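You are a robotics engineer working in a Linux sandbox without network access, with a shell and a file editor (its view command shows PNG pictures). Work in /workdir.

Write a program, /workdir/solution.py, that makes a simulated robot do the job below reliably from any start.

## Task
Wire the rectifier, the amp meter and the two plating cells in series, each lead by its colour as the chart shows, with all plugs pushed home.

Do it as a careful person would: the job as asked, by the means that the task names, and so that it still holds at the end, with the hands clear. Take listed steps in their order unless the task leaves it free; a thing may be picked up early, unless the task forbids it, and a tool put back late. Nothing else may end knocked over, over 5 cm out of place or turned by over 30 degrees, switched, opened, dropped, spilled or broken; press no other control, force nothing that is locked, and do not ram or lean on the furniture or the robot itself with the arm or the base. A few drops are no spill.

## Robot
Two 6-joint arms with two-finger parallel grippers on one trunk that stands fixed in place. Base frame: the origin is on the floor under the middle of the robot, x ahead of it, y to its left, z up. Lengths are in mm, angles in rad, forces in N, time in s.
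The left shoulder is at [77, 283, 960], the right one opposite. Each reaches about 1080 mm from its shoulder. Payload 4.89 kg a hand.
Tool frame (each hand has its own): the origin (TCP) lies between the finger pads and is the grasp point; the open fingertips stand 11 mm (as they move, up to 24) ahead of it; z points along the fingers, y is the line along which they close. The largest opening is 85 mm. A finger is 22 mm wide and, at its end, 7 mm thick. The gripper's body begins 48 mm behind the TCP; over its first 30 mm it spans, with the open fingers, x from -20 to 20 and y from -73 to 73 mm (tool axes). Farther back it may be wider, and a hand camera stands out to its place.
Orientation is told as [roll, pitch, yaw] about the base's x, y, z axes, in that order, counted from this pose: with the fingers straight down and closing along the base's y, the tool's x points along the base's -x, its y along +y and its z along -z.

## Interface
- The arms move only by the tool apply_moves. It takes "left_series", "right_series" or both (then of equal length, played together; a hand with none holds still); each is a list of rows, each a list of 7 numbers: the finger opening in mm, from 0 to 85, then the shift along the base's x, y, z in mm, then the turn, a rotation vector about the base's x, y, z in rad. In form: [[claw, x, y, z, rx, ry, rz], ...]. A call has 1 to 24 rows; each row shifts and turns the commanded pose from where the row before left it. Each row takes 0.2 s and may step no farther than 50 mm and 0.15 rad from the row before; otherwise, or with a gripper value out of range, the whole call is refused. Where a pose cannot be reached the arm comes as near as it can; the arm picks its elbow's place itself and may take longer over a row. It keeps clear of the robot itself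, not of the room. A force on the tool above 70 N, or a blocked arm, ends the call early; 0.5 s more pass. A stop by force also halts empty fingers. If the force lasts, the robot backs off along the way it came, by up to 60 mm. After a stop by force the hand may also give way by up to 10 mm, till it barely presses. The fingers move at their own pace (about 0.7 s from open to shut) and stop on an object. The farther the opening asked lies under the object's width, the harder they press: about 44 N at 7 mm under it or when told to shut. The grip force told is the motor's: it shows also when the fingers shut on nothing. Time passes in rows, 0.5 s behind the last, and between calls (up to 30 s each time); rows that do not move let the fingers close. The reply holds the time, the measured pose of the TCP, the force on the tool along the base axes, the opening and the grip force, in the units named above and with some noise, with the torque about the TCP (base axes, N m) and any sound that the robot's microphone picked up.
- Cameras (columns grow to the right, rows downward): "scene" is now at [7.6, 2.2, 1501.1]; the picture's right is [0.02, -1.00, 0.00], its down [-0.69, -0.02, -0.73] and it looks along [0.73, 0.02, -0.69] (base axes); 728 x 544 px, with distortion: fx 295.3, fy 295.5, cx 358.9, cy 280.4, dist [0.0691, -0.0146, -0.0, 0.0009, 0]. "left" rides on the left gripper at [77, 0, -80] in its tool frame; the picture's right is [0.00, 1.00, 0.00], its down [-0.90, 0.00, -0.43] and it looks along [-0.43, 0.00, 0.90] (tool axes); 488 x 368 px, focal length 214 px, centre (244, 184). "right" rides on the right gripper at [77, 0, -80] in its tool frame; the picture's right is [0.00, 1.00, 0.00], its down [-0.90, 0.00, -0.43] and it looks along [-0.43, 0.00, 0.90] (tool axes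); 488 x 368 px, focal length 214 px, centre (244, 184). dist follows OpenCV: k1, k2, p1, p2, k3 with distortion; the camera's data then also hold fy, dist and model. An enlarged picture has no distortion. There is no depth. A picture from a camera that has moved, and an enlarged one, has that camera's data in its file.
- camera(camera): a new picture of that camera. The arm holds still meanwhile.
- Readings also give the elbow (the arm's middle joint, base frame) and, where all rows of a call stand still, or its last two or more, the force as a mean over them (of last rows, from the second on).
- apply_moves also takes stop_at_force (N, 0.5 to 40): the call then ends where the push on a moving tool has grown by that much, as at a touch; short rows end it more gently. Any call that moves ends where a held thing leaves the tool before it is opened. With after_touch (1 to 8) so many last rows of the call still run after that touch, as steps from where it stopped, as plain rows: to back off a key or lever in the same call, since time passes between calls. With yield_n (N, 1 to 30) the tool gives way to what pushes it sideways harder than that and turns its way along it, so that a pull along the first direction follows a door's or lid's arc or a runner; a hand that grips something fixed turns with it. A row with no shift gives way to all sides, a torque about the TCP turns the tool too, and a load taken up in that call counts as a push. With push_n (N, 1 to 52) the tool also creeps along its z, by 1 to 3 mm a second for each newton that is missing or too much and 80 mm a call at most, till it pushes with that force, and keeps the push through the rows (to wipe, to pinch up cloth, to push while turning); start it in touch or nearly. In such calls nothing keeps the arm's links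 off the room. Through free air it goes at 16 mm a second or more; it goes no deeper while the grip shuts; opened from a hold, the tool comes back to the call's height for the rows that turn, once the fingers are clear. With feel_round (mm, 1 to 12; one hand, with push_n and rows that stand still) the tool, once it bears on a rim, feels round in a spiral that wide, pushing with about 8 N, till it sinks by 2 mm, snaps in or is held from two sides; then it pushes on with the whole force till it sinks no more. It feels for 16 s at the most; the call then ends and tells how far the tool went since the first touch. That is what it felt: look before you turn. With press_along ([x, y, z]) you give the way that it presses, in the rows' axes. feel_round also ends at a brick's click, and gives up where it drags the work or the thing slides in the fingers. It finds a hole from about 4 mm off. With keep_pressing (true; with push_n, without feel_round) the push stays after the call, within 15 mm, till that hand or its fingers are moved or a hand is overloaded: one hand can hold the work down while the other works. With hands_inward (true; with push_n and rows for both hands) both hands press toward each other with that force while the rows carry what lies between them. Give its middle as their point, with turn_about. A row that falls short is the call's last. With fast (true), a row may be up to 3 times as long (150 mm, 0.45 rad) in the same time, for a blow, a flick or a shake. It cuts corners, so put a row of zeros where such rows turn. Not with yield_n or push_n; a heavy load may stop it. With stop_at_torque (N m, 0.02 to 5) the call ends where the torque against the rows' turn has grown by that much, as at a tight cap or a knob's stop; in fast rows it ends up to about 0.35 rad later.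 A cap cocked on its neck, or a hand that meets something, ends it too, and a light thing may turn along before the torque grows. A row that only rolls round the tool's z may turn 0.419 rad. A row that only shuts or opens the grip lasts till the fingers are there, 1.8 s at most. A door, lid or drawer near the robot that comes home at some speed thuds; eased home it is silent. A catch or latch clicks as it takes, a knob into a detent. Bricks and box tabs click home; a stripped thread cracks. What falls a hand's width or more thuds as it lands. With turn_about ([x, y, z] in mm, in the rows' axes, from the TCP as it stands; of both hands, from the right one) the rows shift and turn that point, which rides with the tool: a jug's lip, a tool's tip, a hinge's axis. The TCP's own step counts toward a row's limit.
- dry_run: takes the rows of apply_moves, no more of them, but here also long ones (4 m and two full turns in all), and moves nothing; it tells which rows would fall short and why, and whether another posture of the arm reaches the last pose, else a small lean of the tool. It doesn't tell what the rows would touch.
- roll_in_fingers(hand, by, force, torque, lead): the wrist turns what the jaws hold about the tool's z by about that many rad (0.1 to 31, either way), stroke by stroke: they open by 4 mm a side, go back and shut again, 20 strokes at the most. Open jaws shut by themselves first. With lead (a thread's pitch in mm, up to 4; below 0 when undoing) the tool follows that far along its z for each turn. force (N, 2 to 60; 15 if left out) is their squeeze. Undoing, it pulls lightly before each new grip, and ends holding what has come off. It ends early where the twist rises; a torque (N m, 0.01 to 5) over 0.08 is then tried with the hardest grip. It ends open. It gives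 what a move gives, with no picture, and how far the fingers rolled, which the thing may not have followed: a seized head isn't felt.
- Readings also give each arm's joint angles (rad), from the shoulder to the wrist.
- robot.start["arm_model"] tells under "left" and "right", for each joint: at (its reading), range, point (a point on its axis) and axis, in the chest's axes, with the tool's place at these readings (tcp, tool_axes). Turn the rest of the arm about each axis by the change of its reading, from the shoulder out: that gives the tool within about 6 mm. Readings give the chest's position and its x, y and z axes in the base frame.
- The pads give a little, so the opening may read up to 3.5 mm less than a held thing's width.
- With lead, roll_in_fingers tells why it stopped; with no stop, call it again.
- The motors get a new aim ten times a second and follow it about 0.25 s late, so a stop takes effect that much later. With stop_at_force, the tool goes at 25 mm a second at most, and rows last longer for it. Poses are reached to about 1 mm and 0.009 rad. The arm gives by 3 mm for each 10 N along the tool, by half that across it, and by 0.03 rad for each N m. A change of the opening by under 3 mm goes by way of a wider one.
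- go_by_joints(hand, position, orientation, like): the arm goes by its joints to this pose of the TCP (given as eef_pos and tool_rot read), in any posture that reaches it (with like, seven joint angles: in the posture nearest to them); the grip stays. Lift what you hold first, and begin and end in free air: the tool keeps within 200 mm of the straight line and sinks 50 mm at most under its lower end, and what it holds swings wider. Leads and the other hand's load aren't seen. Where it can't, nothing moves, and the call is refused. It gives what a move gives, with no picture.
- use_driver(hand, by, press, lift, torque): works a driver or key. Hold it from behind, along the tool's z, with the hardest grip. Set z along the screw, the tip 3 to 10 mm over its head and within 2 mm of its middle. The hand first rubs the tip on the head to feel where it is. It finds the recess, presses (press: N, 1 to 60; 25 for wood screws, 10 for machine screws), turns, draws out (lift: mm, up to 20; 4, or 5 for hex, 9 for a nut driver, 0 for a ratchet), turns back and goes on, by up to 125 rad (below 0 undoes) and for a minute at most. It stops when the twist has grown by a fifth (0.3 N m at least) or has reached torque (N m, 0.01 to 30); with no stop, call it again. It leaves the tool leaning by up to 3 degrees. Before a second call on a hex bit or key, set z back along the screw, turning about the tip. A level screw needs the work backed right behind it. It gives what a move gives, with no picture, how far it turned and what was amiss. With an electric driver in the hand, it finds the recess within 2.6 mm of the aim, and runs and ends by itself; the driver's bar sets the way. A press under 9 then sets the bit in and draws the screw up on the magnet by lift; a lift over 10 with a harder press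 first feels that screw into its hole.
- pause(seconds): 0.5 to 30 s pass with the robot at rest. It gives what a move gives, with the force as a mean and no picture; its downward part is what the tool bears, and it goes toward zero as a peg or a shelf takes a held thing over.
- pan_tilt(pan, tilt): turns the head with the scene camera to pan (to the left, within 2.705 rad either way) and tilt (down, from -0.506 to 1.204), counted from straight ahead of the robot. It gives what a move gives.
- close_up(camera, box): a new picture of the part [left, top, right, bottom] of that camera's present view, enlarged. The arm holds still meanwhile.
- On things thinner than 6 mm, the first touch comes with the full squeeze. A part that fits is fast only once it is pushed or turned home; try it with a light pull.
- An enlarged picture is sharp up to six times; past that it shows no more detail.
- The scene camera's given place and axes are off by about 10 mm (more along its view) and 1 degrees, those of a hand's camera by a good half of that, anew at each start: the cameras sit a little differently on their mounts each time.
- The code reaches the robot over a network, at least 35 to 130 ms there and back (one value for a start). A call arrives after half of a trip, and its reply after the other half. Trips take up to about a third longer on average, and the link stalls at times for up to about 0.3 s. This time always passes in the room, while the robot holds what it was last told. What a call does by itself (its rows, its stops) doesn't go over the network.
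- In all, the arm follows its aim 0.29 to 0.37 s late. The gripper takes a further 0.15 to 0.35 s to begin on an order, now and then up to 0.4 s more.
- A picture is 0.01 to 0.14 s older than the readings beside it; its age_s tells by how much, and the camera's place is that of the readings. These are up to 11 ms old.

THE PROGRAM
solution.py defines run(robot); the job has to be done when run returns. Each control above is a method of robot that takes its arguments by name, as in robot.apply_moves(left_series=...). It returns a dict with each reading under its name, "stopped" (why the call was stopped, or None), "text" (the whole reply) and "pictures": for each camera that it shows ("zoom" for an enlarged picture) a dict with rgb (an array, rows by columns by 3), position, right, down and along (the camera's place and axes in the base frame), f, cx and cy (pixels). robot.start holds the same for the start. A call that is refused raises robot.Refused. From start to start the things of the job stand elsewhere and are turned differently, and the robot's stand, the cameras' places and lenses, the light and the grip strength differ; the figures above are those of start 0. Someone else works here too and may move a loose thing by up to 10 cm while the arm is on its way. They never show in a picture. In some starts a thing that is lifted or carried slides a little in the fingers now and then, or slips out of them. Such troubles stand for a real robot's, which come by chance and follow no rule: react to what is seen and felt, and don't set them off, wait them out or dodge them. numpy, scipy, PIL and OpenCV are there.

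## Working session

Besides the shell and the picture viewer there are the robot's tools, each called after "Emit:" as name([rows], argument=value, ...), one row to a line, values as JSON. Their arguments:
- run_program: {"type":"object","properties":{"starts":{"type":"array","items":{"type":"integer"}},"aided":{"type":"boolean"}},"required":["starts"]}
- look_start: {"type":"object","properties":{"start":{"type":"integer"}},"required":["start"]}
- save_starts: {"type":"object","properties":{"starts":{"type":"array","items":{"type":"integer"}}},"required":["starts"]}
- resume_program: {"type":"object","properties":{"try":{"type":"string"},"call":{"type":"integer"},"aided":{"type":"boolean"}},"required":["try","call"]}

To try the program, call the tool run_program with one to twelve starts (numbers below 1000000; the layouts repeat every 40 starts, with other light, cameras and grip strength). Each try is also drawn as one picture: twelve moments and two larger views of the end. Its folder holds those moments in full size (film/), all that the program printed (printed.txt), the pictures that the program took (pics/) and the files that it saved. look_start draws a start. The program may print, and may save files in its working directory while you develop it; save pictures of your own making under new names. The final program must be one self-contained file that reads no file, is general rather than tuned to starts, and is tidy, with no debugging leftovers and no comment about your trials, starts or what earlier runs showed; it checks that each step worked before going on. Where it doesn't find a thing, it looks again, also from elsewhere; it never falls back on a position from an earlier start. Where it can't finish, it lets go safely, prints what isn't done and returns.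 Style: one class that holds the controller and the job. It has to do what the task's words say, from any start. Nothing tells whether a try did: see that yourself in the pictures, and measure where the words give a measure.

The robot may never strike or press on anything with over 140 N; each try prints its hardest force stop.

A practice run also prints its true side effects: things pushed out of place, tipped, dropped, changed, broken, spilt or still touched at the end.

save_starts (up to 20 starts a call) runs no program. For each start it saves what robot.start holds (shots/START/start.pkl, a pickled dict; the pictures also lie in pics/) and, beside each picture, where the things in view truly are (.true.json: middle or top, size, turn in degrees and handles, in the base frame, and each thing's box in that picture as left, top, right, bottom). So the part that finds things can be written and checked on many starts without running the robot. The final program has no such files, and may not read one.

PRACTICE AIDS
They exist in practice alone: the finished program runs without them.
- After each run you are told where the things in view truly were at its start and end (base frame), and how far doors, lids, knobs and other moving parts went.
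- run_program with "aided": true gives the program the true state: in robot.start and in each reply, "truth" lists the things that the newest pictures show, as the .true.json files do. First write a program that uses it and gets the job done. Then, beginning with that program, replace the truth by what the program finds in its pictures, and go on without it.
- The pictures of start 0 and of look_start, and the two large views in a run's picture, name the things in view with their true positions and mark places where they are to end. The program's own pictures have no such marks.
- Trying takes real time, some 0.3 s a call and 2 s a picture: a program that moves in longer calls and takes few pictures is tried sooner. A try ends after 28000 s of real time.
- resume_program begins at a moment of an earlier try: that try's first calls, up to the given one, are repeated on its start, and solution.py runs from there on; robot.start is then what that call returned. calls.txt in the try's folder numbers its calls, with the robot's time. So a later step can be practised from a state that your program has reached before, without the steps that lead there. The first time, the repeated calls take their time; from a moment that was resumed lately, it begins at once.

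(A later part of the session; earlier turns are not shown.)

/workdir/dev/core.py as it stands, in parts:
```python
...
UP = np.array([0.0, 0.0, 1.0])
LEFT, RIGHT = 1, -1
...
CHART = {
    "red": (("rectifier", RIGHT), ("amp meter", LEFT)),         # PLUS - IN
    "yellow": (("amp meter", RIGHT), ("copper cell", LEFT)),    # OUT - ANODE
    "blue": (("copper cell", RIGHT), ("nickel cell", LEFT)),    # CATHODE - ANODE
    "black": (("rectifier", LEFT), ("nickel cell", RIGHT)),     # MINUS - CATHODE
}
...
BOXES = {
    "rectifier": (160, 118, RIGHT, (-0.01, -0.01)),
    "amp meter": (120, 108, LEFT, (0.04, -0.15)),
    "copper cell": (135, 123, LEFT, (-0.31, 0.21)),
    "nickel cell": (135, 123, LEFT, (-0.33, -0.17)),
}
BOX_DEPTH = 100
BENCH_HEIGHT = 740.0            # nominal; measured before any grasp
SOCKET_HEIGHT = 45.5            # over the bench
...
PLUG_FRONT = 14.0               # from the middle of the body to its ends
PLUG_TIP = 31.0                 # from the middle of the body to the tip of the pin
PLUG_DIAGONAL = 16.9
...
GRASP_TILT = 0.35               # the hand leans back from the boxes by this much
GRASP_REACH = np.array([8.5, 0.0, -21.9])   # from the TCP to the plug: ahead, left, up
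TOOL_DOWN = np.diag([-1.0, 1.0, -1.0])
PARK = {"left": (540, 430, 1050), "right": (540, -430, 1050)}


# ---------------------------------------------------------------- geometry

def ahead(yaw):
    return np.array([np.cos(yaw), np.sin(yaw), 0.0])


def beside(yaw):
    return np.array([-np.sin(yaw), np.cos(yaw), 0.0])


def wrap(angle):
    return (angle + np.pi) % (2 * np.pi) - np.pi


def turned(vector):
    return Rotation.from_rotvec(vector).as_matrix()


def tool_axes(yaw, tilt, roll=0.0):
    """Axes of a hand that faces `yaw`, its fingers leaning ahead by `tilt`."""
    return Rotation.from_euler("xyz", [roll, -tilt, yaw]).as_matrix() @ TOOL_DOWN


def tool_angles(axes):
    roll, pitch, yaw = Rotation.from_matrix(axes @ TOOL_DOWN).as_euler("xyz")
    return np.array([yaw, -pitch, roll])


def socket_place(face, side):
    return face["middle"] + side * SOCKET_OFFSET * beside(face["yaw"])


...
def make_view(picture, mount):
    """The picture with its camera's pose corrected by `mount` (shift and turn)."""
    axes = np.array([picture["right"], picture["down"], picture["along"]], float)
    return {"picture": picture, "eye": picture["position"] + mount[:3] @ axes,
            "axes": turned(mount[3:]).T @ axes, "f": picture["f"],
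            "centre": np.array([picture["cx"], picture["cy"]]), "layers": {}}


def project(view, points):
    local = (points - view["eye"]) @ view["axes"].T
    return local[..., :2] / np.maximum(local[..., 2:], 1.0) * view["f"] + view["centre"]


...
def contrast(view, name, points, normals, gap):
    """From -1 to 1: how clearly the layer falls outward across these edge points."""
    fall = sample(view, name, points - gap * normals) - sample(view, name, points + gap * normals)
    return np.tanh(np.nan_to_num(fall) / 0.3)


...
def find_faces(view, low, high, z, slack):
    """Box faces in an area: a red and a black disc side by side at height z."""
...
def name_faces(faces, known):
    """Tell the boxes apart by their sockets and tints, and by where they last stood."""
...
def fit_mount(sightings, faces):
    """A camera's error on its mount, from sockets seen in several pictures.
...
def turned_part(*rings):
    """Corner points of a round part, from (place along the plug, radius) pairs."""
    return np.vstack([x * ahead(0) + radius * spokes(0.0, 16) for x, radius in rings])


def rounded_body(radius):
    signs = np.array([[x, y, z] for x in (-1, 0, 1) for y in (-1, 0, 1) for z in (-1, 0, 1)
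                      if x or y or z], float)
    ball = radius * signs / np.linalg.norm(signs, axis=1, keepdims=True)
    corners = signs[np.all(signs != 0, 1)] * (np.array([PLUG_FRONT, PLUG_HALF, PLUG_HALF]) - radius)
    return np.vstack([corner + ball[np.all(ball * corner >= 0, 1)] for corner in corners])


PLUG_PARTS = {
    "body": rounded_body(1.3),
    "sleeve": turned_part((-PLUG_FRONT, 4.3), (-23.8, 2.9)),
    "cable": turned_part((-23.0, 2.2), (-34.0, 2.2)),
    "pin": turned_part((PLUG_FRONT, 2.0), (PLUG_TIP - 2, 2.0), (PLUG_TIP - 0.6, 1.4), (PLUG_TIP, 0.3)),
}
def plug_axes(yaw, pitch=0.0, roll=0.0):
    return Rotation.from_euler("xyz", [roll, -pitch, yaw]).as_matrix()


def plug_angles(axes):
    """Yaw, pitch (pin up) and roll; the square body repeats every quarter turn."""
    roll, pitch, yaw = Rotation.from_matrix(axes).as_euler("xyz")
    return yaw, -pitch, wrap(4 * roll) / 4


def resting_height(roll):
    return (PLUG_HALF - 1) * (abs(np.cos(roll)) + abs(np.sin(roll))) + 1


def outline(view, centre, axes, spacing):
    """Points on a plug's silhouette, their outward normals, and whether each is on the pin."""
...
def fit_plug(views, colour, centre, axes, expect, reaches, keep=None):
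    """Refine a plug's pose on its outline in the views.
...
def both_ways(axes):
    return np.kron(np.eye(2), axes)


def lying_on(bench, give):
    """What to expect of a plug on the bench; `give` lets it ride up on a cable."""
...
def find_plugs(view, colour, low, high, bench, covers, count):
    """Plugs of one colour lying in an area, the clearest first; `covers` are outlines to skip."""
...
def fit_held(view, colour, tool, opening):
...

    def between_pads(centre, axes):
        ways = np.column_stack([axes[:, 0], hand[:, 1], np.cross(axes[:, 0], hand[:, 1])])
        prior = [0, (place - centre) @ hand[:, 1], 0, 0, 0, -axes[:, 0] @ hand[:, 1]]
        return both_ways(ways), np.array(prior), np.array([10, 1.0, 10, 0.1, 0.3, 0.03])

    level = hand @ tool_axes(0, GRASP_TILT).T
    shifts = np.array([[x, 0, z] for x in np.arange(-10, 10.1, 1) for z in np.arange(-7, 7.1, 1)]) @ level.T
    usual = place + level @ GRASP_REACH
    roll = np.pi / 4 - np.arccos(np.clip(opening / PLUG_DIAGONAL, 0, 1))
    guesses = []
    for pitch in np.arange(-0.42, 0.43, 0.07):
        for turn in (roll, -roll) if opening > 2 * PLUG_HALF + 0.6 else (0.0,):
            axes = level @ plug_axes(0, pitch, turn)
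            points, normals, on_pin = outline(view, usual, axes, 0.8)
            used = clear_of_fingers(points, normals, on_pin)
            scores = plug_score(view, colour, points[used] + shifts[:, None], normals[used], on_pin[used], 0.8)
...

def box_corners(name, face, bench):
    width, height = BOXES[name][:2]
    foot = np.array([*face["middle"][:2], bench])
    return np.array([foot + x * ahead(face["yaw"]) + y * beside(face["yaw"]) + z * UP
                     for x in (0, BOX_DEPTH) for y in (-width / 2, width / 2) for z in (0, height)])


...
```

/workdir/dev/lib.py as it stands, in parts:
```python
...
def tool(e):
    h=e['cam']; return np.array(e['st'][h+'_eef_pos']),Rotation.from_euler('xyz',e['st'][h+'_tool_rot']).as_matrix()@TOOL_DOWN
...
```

```bash
cd /workdir/dev && python - <<'EOF'
s=open('core.py').read()
s=s.replace('''    "body": rounded_body(1.3),
    "sleeve": turned_part((-PLUG_FRONT, 4.3), (-23.8, 2.9)),
    "cable": turned_part((-23.0, 2.2), (-34.0, 2.2)),
    "pin": turned_part((PLUG_FRONT, 2.0), (PLUG_TIP - 2, 2.0), (PLUG_TIP - 0.6, 1.4), (PLUG_TIP, 0.3)),''','''    "body": rounded_body(1.45),
    "sleeve": turned_part((-PLUG_FRONT, 4.3), (-24.6, 2.8)),
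    "cable": turned_part((-23.0, 2.2), (-34.0, 2.2)),
    "pin": turned_part((PLUG_FRONT, 2.0), (28.2, 2.0), (29.6, 1.4), (30.2, 0.3)),''')
head=s[:s.index('def box_corners')]
head=head.replace('''GRASP_REACH = np.array([8.5, 0.0, -21.9])   # from the TCP to the plug: ahead, left, up
''','''GRASP_REACH = np.array([-0.5, 0.0, 23.5])   # where a held plug sits, in the tool's axes
GRASP_OPENING = 28.0
''')
head=head.replace("usual = place + level @ GRASP_REACH","usual = place + hand @ GRASP_REACH")
head=head.replace('''PARK = {"left": (540, 430, 1050), "right": (540, -430, 1050)}
''','''PARK = {"left": (540, 430, 1050), "right": (540, -430, 1050)}
CLEAR_HEIGHT = 175.0            # of the TCP over the bench, to pass over the boxes

CARRY_GUARD = 6.0               # a box begins to slide at a little more than this
HOME_PUSH = 15.0
HARDEST_PUSH = 34.0
SEATED_GAP = 1.5                # the most that a plug's body may stand off the face
''')
open('head.py','w').write(head)
EOF
cat > job.py <<'EOF'
def fit_seated(view, colour, socket, yaw):
    """The plug of this colour in a socket and its gap to the face; None if there is none."""
    home = socket - PLUG_FRONT * ahead(yaw)
    gaps = np.arange(-1.0, PLUG_TIP - PLUG_FRONT, 1.0)
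    guesses = []
    for roll in np.arange(-1, 3) * np.pi / 8:
        axes = plug_axes(yaw, 0, roll)
        points, normals, on_pin = outline(view, home, axes, 1.0)
        scores = contrast(view, colour, points[~on_pin] - gaps[:, None, None] * ahead(yaw),
                          normals[~on_pin], 1.2).mean(1)
        guesses.append((scores.max(), home - gaps[scores.argmax()] * ahead(yaw), axes))
    score, centre, axes = max(guesses, key=lambda guess: guess[0])
    if score < 0.4:
        return None

    def in_socket(centre, axes):
        ways = plug_axes(yaw)
        prior = np.append((home - centre) @ ways, np.cross(axes[:, 0], ahead(yaw)) @ ways)
        return both_ways(ways), prior, np.array([20, 0.4, 0.05, 0.5, 0.01, 0.03])

    centre, axes, fits = fit_plug([view], colour, centre, axes, in_socket, (2.0, 1.2),
                                  lambda points, normals, on_pin: ~on_pin)
    return {"colour": colour, "centre": centre, "axes": axes, "score": float(score),
            "gap": float((home - centre) @ ahead(yaw))}


def fit_head_mount(view, seen, faces):
    """The head camera's error on its mount, from sockets whose places are known."""
    places = np.array([socket_place(faces[name], side) for name in seen for side in (LEFT, RIGHT)])
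    pixels = np.concatenate([face["pixels"] for face in seen.values()])
    spread = np.array([8, 8, 8, 0.015, 0.015, 0.015])
    return least_squares(
        lambda x: np.append(project(make_view(view["picture"], x), places) - pixels, 0.7 * x / spread),
        np.zeros(6), loss="cauchy", f_scale=2.0, x_scale=spread).x


# ---------------------------------------------------------------- room for the hand

def box_block(name, face, bench):
    """A box as a block: its middle, axes and half sizes."""
    width, height = BOXES[name][:2]
    middle = np.array([*face["middle"][:2], bench + height / 2]) + BOX_DEPTH / 2 * ahead(face["yaw"])
    return middle, plug_axes(face["yaw"]), np.array([BOX_DEPTH, width, height]) / 2


def plug_block(plug):
    return plug["centre"], plug_axes(plug_angles(plug["axes"])[0]), np.array([26.0, 7.0, 7.0])


def block_outline(view, block):
    middle, axes, half = block
    corners = np.array([[x, y, z] for x in (-1, 1) for y in (-1, 1) for z in (-1, 1)]) * half
    return cv2.convexHull(project(view, middle + corners @ axes.T).astype(np.float32))[:, 0]


def hand_points(opening):
    """Points on the fingers, the gripper's body and its camera, in the tool's axes."""
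    inner = opening / 2
    slabs = [((-11, 11), (inner, inner + 7), 24), ((-11, 11), (inner, inner + 7), 8),
             ((-11, 11), (inner, inner + 10), -8), ((-15, 15), (inner, inner + 28), -25),
             ((-20, 20), (0, 68), -48), ((-20, 20), (0, 68), -78), ((-42, 42), (0, 45), -85),
             ((-45, 45), (0, 45), -125), ((-45, 45), (0, 45), -170),
             ((55, 100), (0, 28), -60), ((55, 100), (0, 28), -105)]
    return np.array([[x, side * y, z] for xs, ys, z in slabs for x in np.linspace(*xs, 4)
                     for y in np.linspace(*ys, 3) for side in (LEFT, RIGHT)])


def clearance(points, blocks):
    """The least distance to the blocks as these points come straight down to their places."""
    least = np.inf
    for middle, axes, half in blocks:
        local = (points - middle) @ axes
        local[:, :2] = np.abs(local[:, :2])
        outside = local - half
        distances = np.linalg.norm(np.maximum(outside, 0), axis=1) + np.minimum(outside.max(1), 0)
        least = min(least, distances.min())
    return least


def plan_grasp(plug, boxes, others):
    """The best way to take a lying plug with the hand clear of the boxes and other plugs.

    Only a `fit` grasp can insert it; another serves to lay it elsewhere.
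    """
    yaw, pitch, roll = plug_angles(plug["axes"])
    bottom = plug["centre"][2] - resting_height(roll)
    ways = [(0.0, GRASP_TILT + np.clip(pitch, -0.3, 0.3), lean, 12 * abs(lean))
            for lean in (0, -0.2, 0.2, -0.4, 0.4)]
    ways += [(turn, tilt, lean, 12 + 12 * abs(lean) + 8 * abs(tilt - GRASP_TILT))
             for turn in (0.0, np.pi) for tilt in (0.0, GRASP_TILT, 0.7) for lean in (0, -0.4, 0.4)]
    grasps = []
    for turn, tilt, lean, cost in ways:
        heading = wrap(yaw + turn)
        axes = tool_axes(heading, tilt, lean)
        for opening in (GRASP_OPENING, 20.0):
            points = hand_points(opening) @ axes.T
            place = plug["centre"] - axes @ GRASP_REACH
            place[2] = max(bottom + 1.4 - points[:, 2].min(), place[2] - 3)
            room = min(clearance(place + points, boxes) - 8, clearance(place + points, others) - 1.5)
            grasps.append({"place": place, "axes": axes, "opening": opening, "fit": cost < 12, "room": room,
                           "cost": cost + (GRASP_OPENING - opening) / 8 + 6 * max(-room, 0)
                           + 30 * max(abs(heading) - 2.0, 0)})
    return min(grasps, key=lambda grasp: grasp["cost"])


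# ---------------------------------------------------------------- the job

class Wiring:
    """The controller and the job.  A step that fails raises RuntimeError; the job then lets
    go, looks afresh and tries again."""

    def __init__(self, robot):
        self.robot = robot
        self.state = dict(robot.start)
        self.opening = {hand: float(self.state[hand + "_finger_gap"]) for hand in PARK}
        self.mounts = {camera: np.zeros(6) for camera in ("scene", *PARK)}
        self.bench = dict.fromkeys(self.mounts, BENCH_HEIGHT)   # as each camera measures it
        self.head_view = robot.start["pictures"]["scene"]
        self.faces = {}         # box -> where its face is
        self.hands = {}         # box -> the hand that serves it
        self.colours = {socket: colour for colour, sockets in CHART.items() for socket in sockets}
        self.seated = {}        # socket -> the plug seen in it
        self.lying = []         # the plugs seen on the bench
        self.failures = dict.fromkeys(self.colours, 0)
        self.taken_from = None  # the pose at which the held plug was gripped

    # ------------------------------------------------------------ moving

    def call(self, control, **arguments):
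        reply = getattr(self.robot, control)(**arguments)
        self.state.update(reply)
        return reply

    def pose(self, hand):
        axes = Rotation.from_euler("xyz", self.state[hand + "_tool_rot"]).as_matrix() @ TOOL_DOWN
        return np.array(self.state[hand + "_eef_pos"], float), axes

    def load(self, hand):
        """The force and the torque (N mm) on the tool."""
        return np.array([self.state[hand + "_contact_force"], self.state[hand + "_moment"]]) * [[1], [1000]]

    def row(self, hand, shift=(0, 0, 0), turn=(0, 0, 0)):
        return [min(self.opening[hand], 85.0), *map(float, shift), *map(float, turn)]

    def play(self, hand, rows, **options):
        """Run rows; False if they were stopped."""
        return not any(self.call("apply_moves", **{hand + "_series": rows[first:first + 24]},
                                 **options)["stopped"] for first in range(0, len(rows), 24))

    def move(self, hand, place, axes=None, guard=None):
        """Go straight to a pose and settle; False if stopped or short.  `guard` is the force
        to stop at.  The hand turns by way of facing ahead, never round the back."""
        here, now = self.pose(hand)
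        first, last = tool_angles(now), tool_angles(now if axes is None else axes)
        count = max(1, int(np.ceil(max(np.linalg.norm(place - here) / 40,
                                       np.abs(last - first).sum() / 0.14))))
        steps = [tool_axes(*angles) for angles in np.linspace(first, last, count + 1)]
        rows = [self.row(hand, (place - here) / count, Rotation.from_matrix(after @ before.T).as_rotvec())
                for before, after in zip(steps, steps[1:])]
        arrived = self.play(hand, rows + [self.row(hand)], **({"stop_at_force": guard} if guard else {}))
        return arrived and np.linalg.norm(self.pose(hand)[0] - place) < 5

    def grip(self, hand, opening):
        self.opening[hand] = float(opening)
        self.play(hand, [self.row(hand)])

    def holding(self, hand):
        return self.opening[hand] == 0 and self.state[hand + "_finger_gap"] > 8

    def rise(self, hand):
        """Take the hand straight up till it is clear of the boxes."""
        here = self.pose(hand)[0]
        if here[2] < self.bench[hand] + CLEAR_HEIGHT - 10:
            self.move(hand, np.append(here[:2], self.bench[hand] + CLEAR_HEIGHT))

    def travel(self, hand, place, axes):
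        """Bring the empty hand to a pose from above."""
        self.rise(hand)
        over = np.append(place[:2], max(place[2], self.bench[hand] + CLEAR_HEIGHT))
        if not (self.move(hand, over, axes) and (over[2] == place[2] or self.move(hand, place, guard=15))):
            raise RuntimeError("the %s hand did not get to its place" % hand)

    def carry(self, hand, place, axes=None):
        arrived = self.move(hand, place, axes, CARRY_GUARD)
        if not self.holding(hand):
            raise RuntimeError("the plug slipped out of the fingers")
        if not arrived:
            raise RuntimeError("the plug or its lead was held back")

    def park(self, hand):
        if np.linalg.norm(self.pose(hand)[0] - PARK[hand]) > 10:
            self.rise(hand)
            self.move(hand, np.array(PARK[hand], float), tool_axes(0, 0))

    # ------------------------------------------------------------ looking

    def look(self, camera, box=None):
        if box is None:
            picture = self.call("camera", camera=camera)["pictures"][camera]
        else:
            picture = self.call("close_up", camera=camera, box=box)["pictures"]["zoom"]
        return make_view(picture, self.mounts[camera])

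    def overview(self, low, high):
        """An enlarged picture of this part of the bench from the head."""
        corners = np.array([[x, y, BENCH_HEIGHT + z] for x in (low[0], high[0])
                            for y in (low[1], high[1]) for z in (0, 80)])
        pixels = project(make_view(self.head_view, self.mounts["scene"]), corners)
        box = np.clip([pixels.min(0) - 4, pixels.max(0) + 4], 0, self.head_view["rgb"].shape[1::-1])
        return self.look("scene", [int(value) for value in box.ravel()])

    def turn_head(self, pan, tilt):
        self.call("pan_tilt", pan=pan, tilt=tilt)
        self.call("pause", seconds=0.5)
        self.head_view = self.look("scene")["picture"]

    def see_faces(self, camera, view, low, high, slack=2.5):
        faces = find_faces(view, low, high, self.bench[camera] + SOCKET_HEIGHT, slack)
        return name_faces(faces, self.faces)

    def work_area(self, front, back, sides):
        middles = np.array([face["middle"][:2] for face in self.faces.values()])
        return middles.min(0) - (front, sides), middles.max(0) + (back, sides)

    def blocks(self, camera):
        """What stands on the bench: the boxes and the plugs in their sockets."""
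        return ([box_block(name, face, self.bench[camera]) for name, face in self.faces.items()],
                [plug_block(plug) for plug in self.seated.values()])

    def see_plugs(self, camera, view, colour, low, high):
        covers = [block_outline(view, block) for blocks in self.blocks(camera) for block in blocks]
        return find_plugs(view, colour, low, high, self.bench[camera], covers, 8)

    def find_boxes(self):
        """Find the four boxes from the head, and share them out between the hands."""
        for pan, tilt in ((0.0, 0.72), (0.25, 0.62), (-0.25, 0.62), (0.0, 0.55)):
            self.turn_head(pan, tilt)
            middle = 850 * ahead(pan)[:2]
            for reach in ((230, 520), (330, 750)):
                low, high = middle - reach, middle + reach
                self.faces.update(self.see_faces("scene", self.overview(low, high), low, high, 5))
                if len(self.faces) == len(BOXES):
                    row = sorted(self.faces, key=lambda name: -self.faces[name]["middle"][1])
                    self.hands = dict(zip(row, ("left", "left", "right", "right")))
                    return
        raise RuntimeError("not found: " + ", ".join(name for name in BOXES if name not in self.faces))

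    def calibrate_hand(self, hand):
        """Measure how the hand's camera sits, and the bench's height, on its boxes' sockets."""
        names = [name for name in self.hands if self.hands[name] == hand]
        for _ in range(3):
            sightings = []
            for back, height, yaw, tilt in ((130, 200, 0, 0.55), (115, 180, 0.6, 0.65), (55, 190, 0, 0.2),
                                            (115, 180, -0.6, 0.65), (130, 170, 0, 0.9)):
                middle = np.mean([self.faces[name]["middle"] for name in names], 0)
                self.travel(hand, middle - back * ahead(yaw) + (height - SOCKET_HEIGHT) * UP,
                            tool_axes(yaw, tilt))
                view = self.look(hand)
                seen = self.see_faces(hand, view, middle[:2] - (170, 300), middle[:2] + (170, 300), 8)
                seen = {name: seen[name] for name in names if name in seen}
                sightings += [(view["picture"], name, face["pixels"]) for name, face in seen.items()]
                self.faces.update(seen)
            if len(sightings) < 6:
                continue
            _, faces, misfit = fit_mount(sightings, self.faces)
            good = [sighting for sighting, off in zip(sightings, misfit) if off < 1.0]
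            if len(good) >= max(6, 0.85 * len(sightings)) and len({id(seen[0]) for seen in good}) >= 4:
                self.mounts[hand], faces, _ = fit_mount(good, faces)
                self.faces.update(faces)
                self.bench[hand] = next(iter(faces.values()))["middle"][2] - SOCKET_HEIGHT
                return
        raise RuntimeError("the %s hand's camera could not be calibrated" % hand)

    def calibrate_head(self):
        """Measure how the head's camera sits, on the sockets that the hands have measured."""
        self.bench["scene"] = (self.bench["left"] + self.bench["right"]) / 2
        view = self.overview(*self.work_area(330, 60, 220))
        seen = self.see_faces("scene", view, *self.work_area(130, 130, 170), 5)
        if len(seen) >= 2:
            self.mounts["scene"] = fit_head_mount(view, seen, self.faces)

    def survey(self):
        """From the head: where the boxes stand now, and which plugs still lie on the bench."""
        for hand in PARK:
            self.park(hand)
        for front, sides in ((330, 220), (420, 380)):
            low, high = self.work_area(front, 60, sides)
            view = self.overview(low, high)
            for name, face in self.see_faces("scene", view, *self.work_area(130, 130, 170), 4).items():
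                if np.linalg.norm(face["middle"] - self.faces[name]["middle"]) > 8:
                    self.faces[name] = face
            self.lying = []
            for colour, sockets in CHART.items():
                free = sum(socket not in self.seated for socket in sockets)
                if free:
                    self.lying += [plug for plug in self.see_plugs("scene", view, colour, low, high)[:free]
                                   if plug["score"] > 0.7]
            if len(self.lying) + len(self.seated) == len(self.colours):
                return

    def see_box(self, hand, name):
        """From in front of a box, measure its face and the plugs in its sockets."""
        for back, height in ((58, 130), (58, 130), (70, 150), (110, 185)):
            face = self.faces[name]
            place = face["middle"] - back * ahead(face["yaw"]) + (height - SOCKET_HEIGHT) * UP
            if self.holding(hand):
                self.carry(hand, np.append(self.pose(hand)[0][:2], place[2]))
                self.carry(hand, place, tool_axes(face["yaw"], GRASP_TILT))
            else:
                self.travel(hand, place, tool_axes(face["yaw"], GRASP_TILT))
            view = self.look(hand)
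            seen = self.see_faces(hand, view, face["middle"][:2] - 170, face["middle"][:2] + 170).get(name)
            if seen is None:
                continue
            self.faces[name] = seen
            if np.linalg.norm(seen["middle"] - face["middle"]) < 15:
                break
        else:
            raise RuntimeError("the %s's sockets were not seen" % name)
        for side in (LEFT, RIGHT):
            plug = fit_seated(view, self.colours[name, side], socket_place(seen, side), seen["yaw"])
            if plug:
                self.seated[name, side] = plug
            else:
                self.seated.pop((name, side), None)

    def see_held(self, hand, name, colour):
        """The held plug's middle and axes in the tool's frame, seen against the box's plain middle."""
        face = self.faces[name]
        self.carry(hand, face["middle"] - 74 * ahead(face["yaw"]) + 41 * UP)
        view = self.look(hand, [194, 175, 294, 275])
        place, axes = self.pose(hand)
        centre, plug, fits = fit_held(view, colour, (place, axes), self.state[hand + "_finger_gap"])
        if fits.mean() < 0.6:
            raise RuntimeError("the plug was not seen in the fingers")
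        return (centre - place) @ axes, axes.T @ plug

    # ------------------------------------------------------------ handling a plug

    def grasp_for(self, camera, plug):
        boxes, seated = self.blocks(camera)
        others = [plug_block(other) for other in self.lying
                  if np.linalg.norm(other["centre"] - plug["centre"]) > 10]
        return plan_grasp(plug, boxes, seated + others)

    def pick(self, hand, plug):
        """Take a plug from the bench; False if the grasp only serves to lay it elsewhere."""
        colour = plug["colour"]
        self.lying = [other for other in self.lying if other is not plug]
        self.opening[hand] = GRASP_OPENING
        for _ in range(4):
            grasp = self.grasp_for(hand, plug)
            self.travel(hand, grasp["place"] + 70 * UP, grasp["axes"])
            view = self.look(hand)
            near = [seen for seen in self.see_plugs(hand, view, colour, plug["centre"] - 70, plug["centre"] + 70)
                    if seen["score"] > 0.6]
            if not near:
                raise RuntimeError("the %s plug is no longer where it lay" % colour)
            last, plug = plug, min(near, key=lambda seen: np.linalg.norm(seen["centre"] - plug["centre"]))
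            if np.linalg.norm(plug["centre"] - last["centre"]) < 12:
                break
        grasp = self.grasp_for(hand, plug)
        self.opening[hand] = grasp["opening"]
        if grasp["room"] < -6 or not self.move(hand, grasp["place"] + 25 * UP, grasp["axes"], 8):
            raise RuntimeError("no room for the hand at the %s plug" % colour)
        centre, axes, fits = fit_plug([view, self.look(hand)], colour, plug["centre"], plug["axes"],
                                      lying_on(self.bench[hand], 2), (3, 2, 1.2))
        if fits.mean() < 0.6:
            raise RuntimeError("the %s plug has moved" % colour)
        grasp = self.grasp_for(hand, dict(plug, centre=centre, axes=axes))
        self.opening[hand] = grasp["opening"]
        self.move(hand, grasp["place"] + 14 * UP, grasp["axes"], 8)
        if not self.move(hand, grasp["place"], guard=6):
            if self.pose(hand)[0][2] > grasp["place"][2] + 6:
                raise RuntimeError("a finger came down on something beside the %s plug" % colour)
            self.move(hand, self.pose(hand)[0] + UP)
        self.taken_from = self.pose(hand)
        self.grip(hand, 0)
        if not 10 < self.state[hand + "_finger_gap"] < PLUG_DIAGONAL + 0.6:
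            raise RuntimeError("the fingers did not close on the %s plug alone" % colour)
        self.carry(hand, self.pose(hand)[0] + 40 * UP)
        return grasp["fit"]

    def lay_down(self, hand, place, axes):
        """Set the held plug on the bench and let go of it."""
        here = self.pose(hand)[0]
        height = max(here[2], place[2] + 60)
        self.move(hand, np.append(here[:2], height), guard=CARRY_GUARD)
        self.move(hand, np.append(place[:2], height), axes, CARRY_GUARD)
        self.move(hand, np.append(self.pose(hand)[0][:2], place[2] + 1), guard=4)

    def let_go(self, hand):
        if self.holding(hand) and self.taken_from:
            self.lay_down(hand, *self.taken_from)
        self.taken_from = None
        if self.opening[hand] == 0:
            self.grip(hand, GRASP_OPENING)
        self.rise(hand)

    def push_home(self, hand, socket, yaw, tip):
        """Push the held plug along the socket's axis, giving way to what bends it, until it is
        home.  `tip` is the pin's end in the tool's frame.  False if the pin met the face."""
        self.call("pause", seconds=0.5)
        rest = self.load(hand)
        along, snapped, push, start = ahead(yaw), False, 0.0, self.pose(hand)[0]
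        shift, turn = np.zeros(3), np.zeros(3)
        for _ in range(60):
            step = 2.5 if push < 3 else 1.5
            rows = [self.row(hand, step * along + shift, turn), self.row(hand), self.row(hand)]
            self.play(hand, rows)
            snapped |= "snap" in self.state["text"]
            place, axes = self.pose(hand)
            force, torque = self.load(hand) - rest
            along = turned(turn) @ along
            push, depth = -force @ along, (place + axes @ tip - socket) @ ahead(yaw)
            pin = axes @ tip - 8 * along
            sideways, bending = force + push * along, torque - np.cross(pin, force)
            self.trace(hand, depth, push, sideways, bending, snapped)
            if not self.holding(hand) or np.linalg.norm(place - start) > 65:
                break
            if push > 6 and depth < 7:
                self.ease_off(hand, along, rest)
                return False
            if push > (HOME_PUSH if snapped else HARDEST_PUSH):
                break
            bending -= along * (bending @ along)
            turn = np.clip(beyond_play(bending, 40) / 8000, -0.03, 0.03) * (depth > 5)
            shift = np.clip(beyond_play(sideways, 1.0) / 8, -1, 1) - np.cross(turn, pin)
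        self.ease_off(hand, along, rest)
        return True

    def ease_off(self, hand, along, rest):
        """Take the strain out of the arm, so that nothing jumps when the fingers open."""
        for _ in range(6):
            force = self.load(hand)[0] - rest[0]
            if np.linalg.norm(force) < 2.5:
                return
            self.play(hand, [self.row(hand, np.clip(force / 6, -4, 4)), self.row(hand), self.row(hand)])

    def insert(self, hand, socket):
        """Put the held plug into its socket."""
        name, side = socket
        for left, up in ((0, 0), (0, -2), (0, 2), (2, 0), (-2, 0)):
            self.see_box(hand, name)
            if socket in self.seated:
                raise RuntimeError("there is a plug in that socket already")
            centre, plug = self.see_held(hand, name, self.colours[socket])
            face = self.faces[name]
            yaw, pitch, _ = plug_angles(tool_axes(0, GRASP_TILT) @ plug)
            if abs(pitch) > 0.25 or centre[0] > 7:
                raise RuntimeError("the plug sits askew in the fingers")
            axes = tool_axes(face["yaw"] - yaw, GRASP_TILT - pitch)
            tip = centre + PLUG_TIP * plug[:, 0]
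            aim = socket_place(face, side) + left * beside(face["yaw"]) + up * UP
            before = aim - 7 * ahead(face["yaw"]) - axes @ tip
            self.carry(hand, before - 8 * ahead(face["yaw"]), axes)
            self.carry(hand, before, axes)
            if self.push_home(hand, aim, face["yaw"], tip):
                self.taken_from = None
                return
            self.carry(hand, before - 12 * ahead(face["yaw"]), axes)
        raise RuntimeError("the pin did not find the socket")

    def press_in(self, hand, socket):
        """Grip a plug that stands out of its socket and push it home."""
        plug, face = self.seated[socket], self.faces[socket[0]]
        axes = tool_axes(face["yaw"], GRASP_TILT)
        place = plug["centre"] - 5 * ahead(face["yaw"]) - 3 * UP - axes @ GRASP_REACH
        self.opening[hand] = GRASP_OPENING
        self.travel(hand, place + 25 * UP, axes)
        if not self.move(hand, place, guard=5):
            raise RuntimeError("the fingers did not get round the plug")
        self.grip(hand, 0)
        if not self.holding(hand):
            raise RuntimeError("the fingers did not close on the plug")
        tip = (plug["centre"] + PLUG_TIP * ahead(face["yaw"]) - place) @ axes
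        self.push_home(hand, socket_place(face, socket[1]), face["yaw"], tip)

    # ------------------------------------------------------------ the whole job

    def open_sockets(self):
        return [socket for socket in self.colours
                if socket not in self.seated or self.seated[socket]["gap"] > SEATED_GAP]

    def next_plug(self):
        """The socket to serve next and the lying plug for it."""
        choices = []
        for colour, sockets in CHART.items():
            places = {socket: socket_place(self.faces[socket[0]], socket[1])
                      for socket in sockets if socket not in self.seated}
            plugs = [plug for plug in self.lying if plug["colour"] == colour]
            if len(plugs) == 2:
                pairs = zip(sorted(places, key=lambda socket: places[socket][1]),
                            sorted(plugs, key=lambda plug: plug["centre"][1]))
            else:
                pairs = [(min(places, key=lambda socket: abs(places[socket][1] - plug["centre"][1])), plug)
                         for plug in plugs]
            for socket, plug in pairs:
                cost = (self.grasp_for("scene", plug)["cost"] + 10 * self.failures[socket]
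                        + np.linalg.norm(places[socket] - plug["centre"]) / 50 - 5 * (len(places) == 1))
                choices.append((cost, socket, plug))
        if not choices:
            raise RuntimeError("no plug was found on the bench")
        return min(choices, key=lambda choice: choice[0])[1:]

    def serve(self, socket, plug):
        """Get a plug home in this socket: the given one, or the one that stands out of it."""
        hand = self.hands[socket[0]]
        for other in PARK:
            if other != hand:
                self.park(other)
        try:
            if plug is None:
                self.press_in(hand, socket)
            elif self.pick(hand, plug):
                self.insert(hand, socket)
            else:
                face = self.faces[socket[0]]
                place = socket_place(face, socket[1]) - 110 * ahead(face["yaw"])
                self.taken_from = np.append(place[:2], self.taken_from[0][2]), self.taken_from[1]
        except RuntimeError as trouble:
            print("%s lead at the %s: %s" % (self.colours[socket], socket[0], trouble))
        self.let_go(hand)
        self.see_box(hand, socket[0])
        self.failures[socket] += socket in self.open_sockets()

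    def check_all(self):
        for name, hand in self.hands.items():
            self.park("left" if hand == "right" else "right")
            self.see_box(hand, name)

    def wire(self):
        for hand in PARK:
            self.park(hand)
        self.find_boxes()
        for hand in PARK:
            self.calibrate_hand(hand)
            self.park(hand)
        self.calibrate_head()
        for _ in range(30):
            try:
                standing_out = [socket for socket in self.open_sockets() if socket in self.seated]
                if standing_out:
                    self.serve(min(standing_out, key=self.failures.get), None)
                elif self.open_sockets():
                    self.survey()
                    self.serve(*self.next_plug())
                if not self.open_sockets():
                    self.check_all()
                    if not self.open_sockets():
                        return
            except RuntimeError as trouble:
                print(trouble)

    def run(self):
        try:
            self.wire()
        except (RuntimeError, self.robot.Refused) as trouble:
            print("Stopped:", trouble)
        for hand in PARK:
            self.let_go(hand)
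            self.park(hand)
        for name, side in self.open_sockets():
            print("Not done: the %s plug is not home in the %s." % (self.colours[name, side], name))
        if not self.open_sockets():
            print("All plugs are home.")


def run(robot):
    Wiring(robot).run()
EOF
python - <<'EOF'
h=open('/workdir/dev/head.py').read()
h=h.replace('''def turned(vector):''','''def beyond_play(vector, play):
    """What is left of a vector when its length is lessened by `play`."""
    return vector * max(1 - play / max(np.linalg.norm(vector), 1e-9), 0)


def turned(vector):''')
open('/workdir/dev/core.py','w').write(h+open('/workdir/dev/job.py').read())
EOF
rm head.py job.py
cat > log_tail.py <<'EOF'

# ---- dev logging
import pickle, inspect, time
np.set_printoptions(precision=2,suppress=True,linewidth=200)
LOG=[]; TXT=[]
def note(*a): TXT.append(' '.join(str(x) for x in a))
_fs=fit_seated
def fit_seated(view,colour,socket,yaw):
    r=_fs(view,colour,socket,yaw)
    if r: note('  seated',colour,f"score {r['score']:.2f} gap {r['gap']:.1f}")
    return r
_fh=fit_held
def fit_held(view,colour,tool,opening):
    r=_fh(view,colour,tool,opening)
    note('  held',colour,'gap',opening,'at',(r[0]-tool[0])@tool[1],'ang',np.degrees(plug_angles(tool_axes(0,GRASP_TILT)@tool[1].T@r[1])).round(1),f'q {r[2].mean():.2f}')
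    return r
class Dev(Wiring):
    n=0
    def call(s,control,**a):
        r=Wiring.call(s,control,**a); s.n+=1
        if r.get('stopped'): note('  STOP call',s.n,[f.function for f in inspect.stack()[2:7]],r['stopped'])
        t=r.get('text','')
        if 'heard' in t: note('  call',s.n,t[t.index('heard'):].split('\n')[0][:60])
        return r
    def look(s,camera,box=None):
        v=Wiring.look(s,camera,box)
        fn=[f.function for f in inspect.stack()[1:4]]
        LOG.append(dict(tag=(fn[0] if fn[0]!='overview' else fn[1]),n=s.n,cam=camera,box=box,pic=v['picture'],mount=s.mounts[camera].copy(),bench=dict(s.bench),colour=getattr(s,'col',None),seated=dict(s.seated),faces={k:dict(middle=f['middle'],yaw=f['yaw']) for k,f in s.faces.items()},st={k:x for k,x in s.state.items() if k not in('pictures','arm_model','text')}))
        return v
    def trace(s,hand,depth,push,side,bend,snapped):
        note(f'    d {depth:5.1f} push {push:5.1f} side {side.round(1)} bend {bend.round()}','SNAP' if snapped else '')
    def survey(s):
        Wiring.survey(s); note('survey pic',len(LOG)-1,[(p['colour'][:3],round(p['score'],2)) for p in s.lying],'seated',len(s.seated))
    def serve(s,socket,plug):
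        s.col=s.colours[socket]
        note('serve',socket,s.col,'call',s.n,'pic',len(LOG),None if plug is None else (plug['centre'].round(),np.degrees(plug_angles(plug['axes'])).round(),{k:v for k,v in s.grasp_for('scene',plug).items() if k in('opening','fit','room','cost')}))
        Wiring.serve(s,socket,plug)
_print=print
def print(*a): note('PRINT',*a); _print(*a)
def save():
    open('trace.txt','w').write('\n'.join(TXT)+'\n')
    for e in LOG:
        p=dict(e['pic']); p['png']=cv2.imencode('.png',p.pop('rgb'))[1]; e['pic']=p
    pickle.dump(LOG,open('log.pkl','wb'))
def run(robot):
    w=Dev(robot)
    try: w.run()
    finally: save()
EOF
cat > mk.sh <<'EOF'
cd /workdir && cat dev/core.py dev/log_tail.py > solution.py && python -c "import solution"
EOF
sh mk.sh
```

```text
(no output)
```

Emit:
run_program(starts=[0,1], aided=true)

```text
start 0: the program ran to its end; ended at 1293 s after 860 calls; force stops 0; side effects: none; picture: runs/009_start0/film.png
truly, at the start (base frame, mm): red lead middle [675.0, 189.0, 743.0]; red plug middle [766.0, 234.0, 746.0], turned -92.0 degrees; red plug middle [763.0, 139.0, 746.0], turned -92.0 degrees; yellow lead middle [712.0, -37.0, 743.0]; yellow plug middle [774.0, 44.0, 746.0], turned -66.0 degrees; yellow plug middle [814.0, -43.0, 746.0], turned -66.0 degrees; blue lead middle [644.0, -181.0, 743.0]; blue plug middle [733.0, -134.0, 746.0], turned -90.0 degrees; blue plug middle [733.0, -229.0, 746.0], turned -90.0 degrees; black lead middle [641.0, 16.0, 742.0]; black plug middle [808.0, 306.0, 746.0], turned -94.0 degrees; black plug middle [768.0, -293.0, 746.0], turned -94.0 degrees; rectifier middle [925.0, 269.0, 799.0], turned -82.0 degrees
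truly, at the end (base frame, mm): red lead middle [753.0, 137.0, 757.0]; red plug middle [773.0, 230.0, 746.0], turned -48.0 degrees; red plug middle [873.0, 132.0, 785.0], turned -90.0 degrees; yellow lead middle [784.0, 21.0, 773.0]; yellow plug middle [873.0, 68.0, 785.0], turned -90.0 degrees; yellow plug middle [872.0, -28.0, 785.0], turned -92.0 degrees; blue lead middle [644.0, -181.0, 743.0]; blue plug middle [733.0, -134.0, 746.0], turned -90.0 degrees; blue plug middle [733.0, -229.0, 746.0], turned -90.0 degrees; black lead middle [656.0, 12.0, 747.0]; black plug middle [859.0, 292.0, 785.0], turned -82.0 degrees; black plug middle [768.0, -293.0, 746.0], turned -94.0 degrees
Not done: the red plug is not home in the rectifier.
Not done: the yellow plug is not home in the amp meter.
Not done: the blue plug is not home in the copper cell.
Not done: the blue plug is not home in the nickel cell.
Not done: the black plug is not home in the rectifier.
Not done: the black plug is not home in the nickel cell.

start 1: the program ran to its end; ended at 1296 s after 823 calls; force stops 0; side effects: none; picture: runs/009_start1/film.png
truly, at the start (base frame, mm): red lead middle [731.0, 200.0, 743.0]; red plug middle [812.0, 259.0, 746.0], turned -84.0 degrees; red plug middle [827.0, 165.0, 746.0], turned -82.0 degrees; yellow lead middle [620.0, -38.0, 746.0]; yellow plug middle [712.0, 7.0, 746.0], turned -92.0 degrees; yellow plug middle [707.0, -89.0, 746.0], turned -92.0 degrees; blue lead middle [673.0, -258.0, 743.0]; blue plug middle [747.0, -188.0, 746.0], turned -74.0 degrees; blue plug middle [772.0, -280.0, 746.0], turned -74.0 degrees; black lead middle [643.0, -87.0, 743.0]; black plug middle [803.0, 206.0, 746.0], turned -91.0 degrees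; black plug middle [774.0, -393.0, 746.0], turned -93.0 degrees; rectifier middle [928.0, 165.0, 799.0], turned -86.0 degrees; nickel cell middle [915.0, -319.0, 801.0], turned -95.0 degrees; amp meter middle [923.0, -6.0, 794.0], turned -81.0 degrees
truly, at the end (base frame, mm): red lead middle [731.0, 200.0, 743.0]; red plug middle [812.0, 259.0, 746.0], turned -84.0 degrees; red plug middle [827.0, 165.0, 746.0], turned -82.0 degrees; yellow lead middle [620.0, -38.0, 746.0]; yellow plug middle [712.0, 7.0, 746.0], turned -92.0 degrees; yellow plug middle [707.0, -89.0, 746.0], turned -92.0 degrees; blue lead middle [783.0, -228.0, 772.0]; blue plug middle [873.0, -190.0, 785.0], turned -90.0 degrees; blue plug middle [869.0, -280.0, 785.0], turned -99.0 degrees; black lead middle [665.0, -91.0, 747.0]; black plug middle [873.0, 198.0, 785.0], turned -89.0 degrees; black plug middle [774.0, -393.0, 746.0], turned -93.0 degrees
Not done: the red plug is not home in the rectifier.
Not done: the red plug is not home in the amp meter.
Not done: the yellow plug is not home in the amp meter.
Not done: the yellow plug is not home in the copper cell.
Not done: the blue plug is not home in the copper cell.
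Not done: the black plug is not home in the rectifier.
Not done: the black plug is not home in the nickel cell.
```

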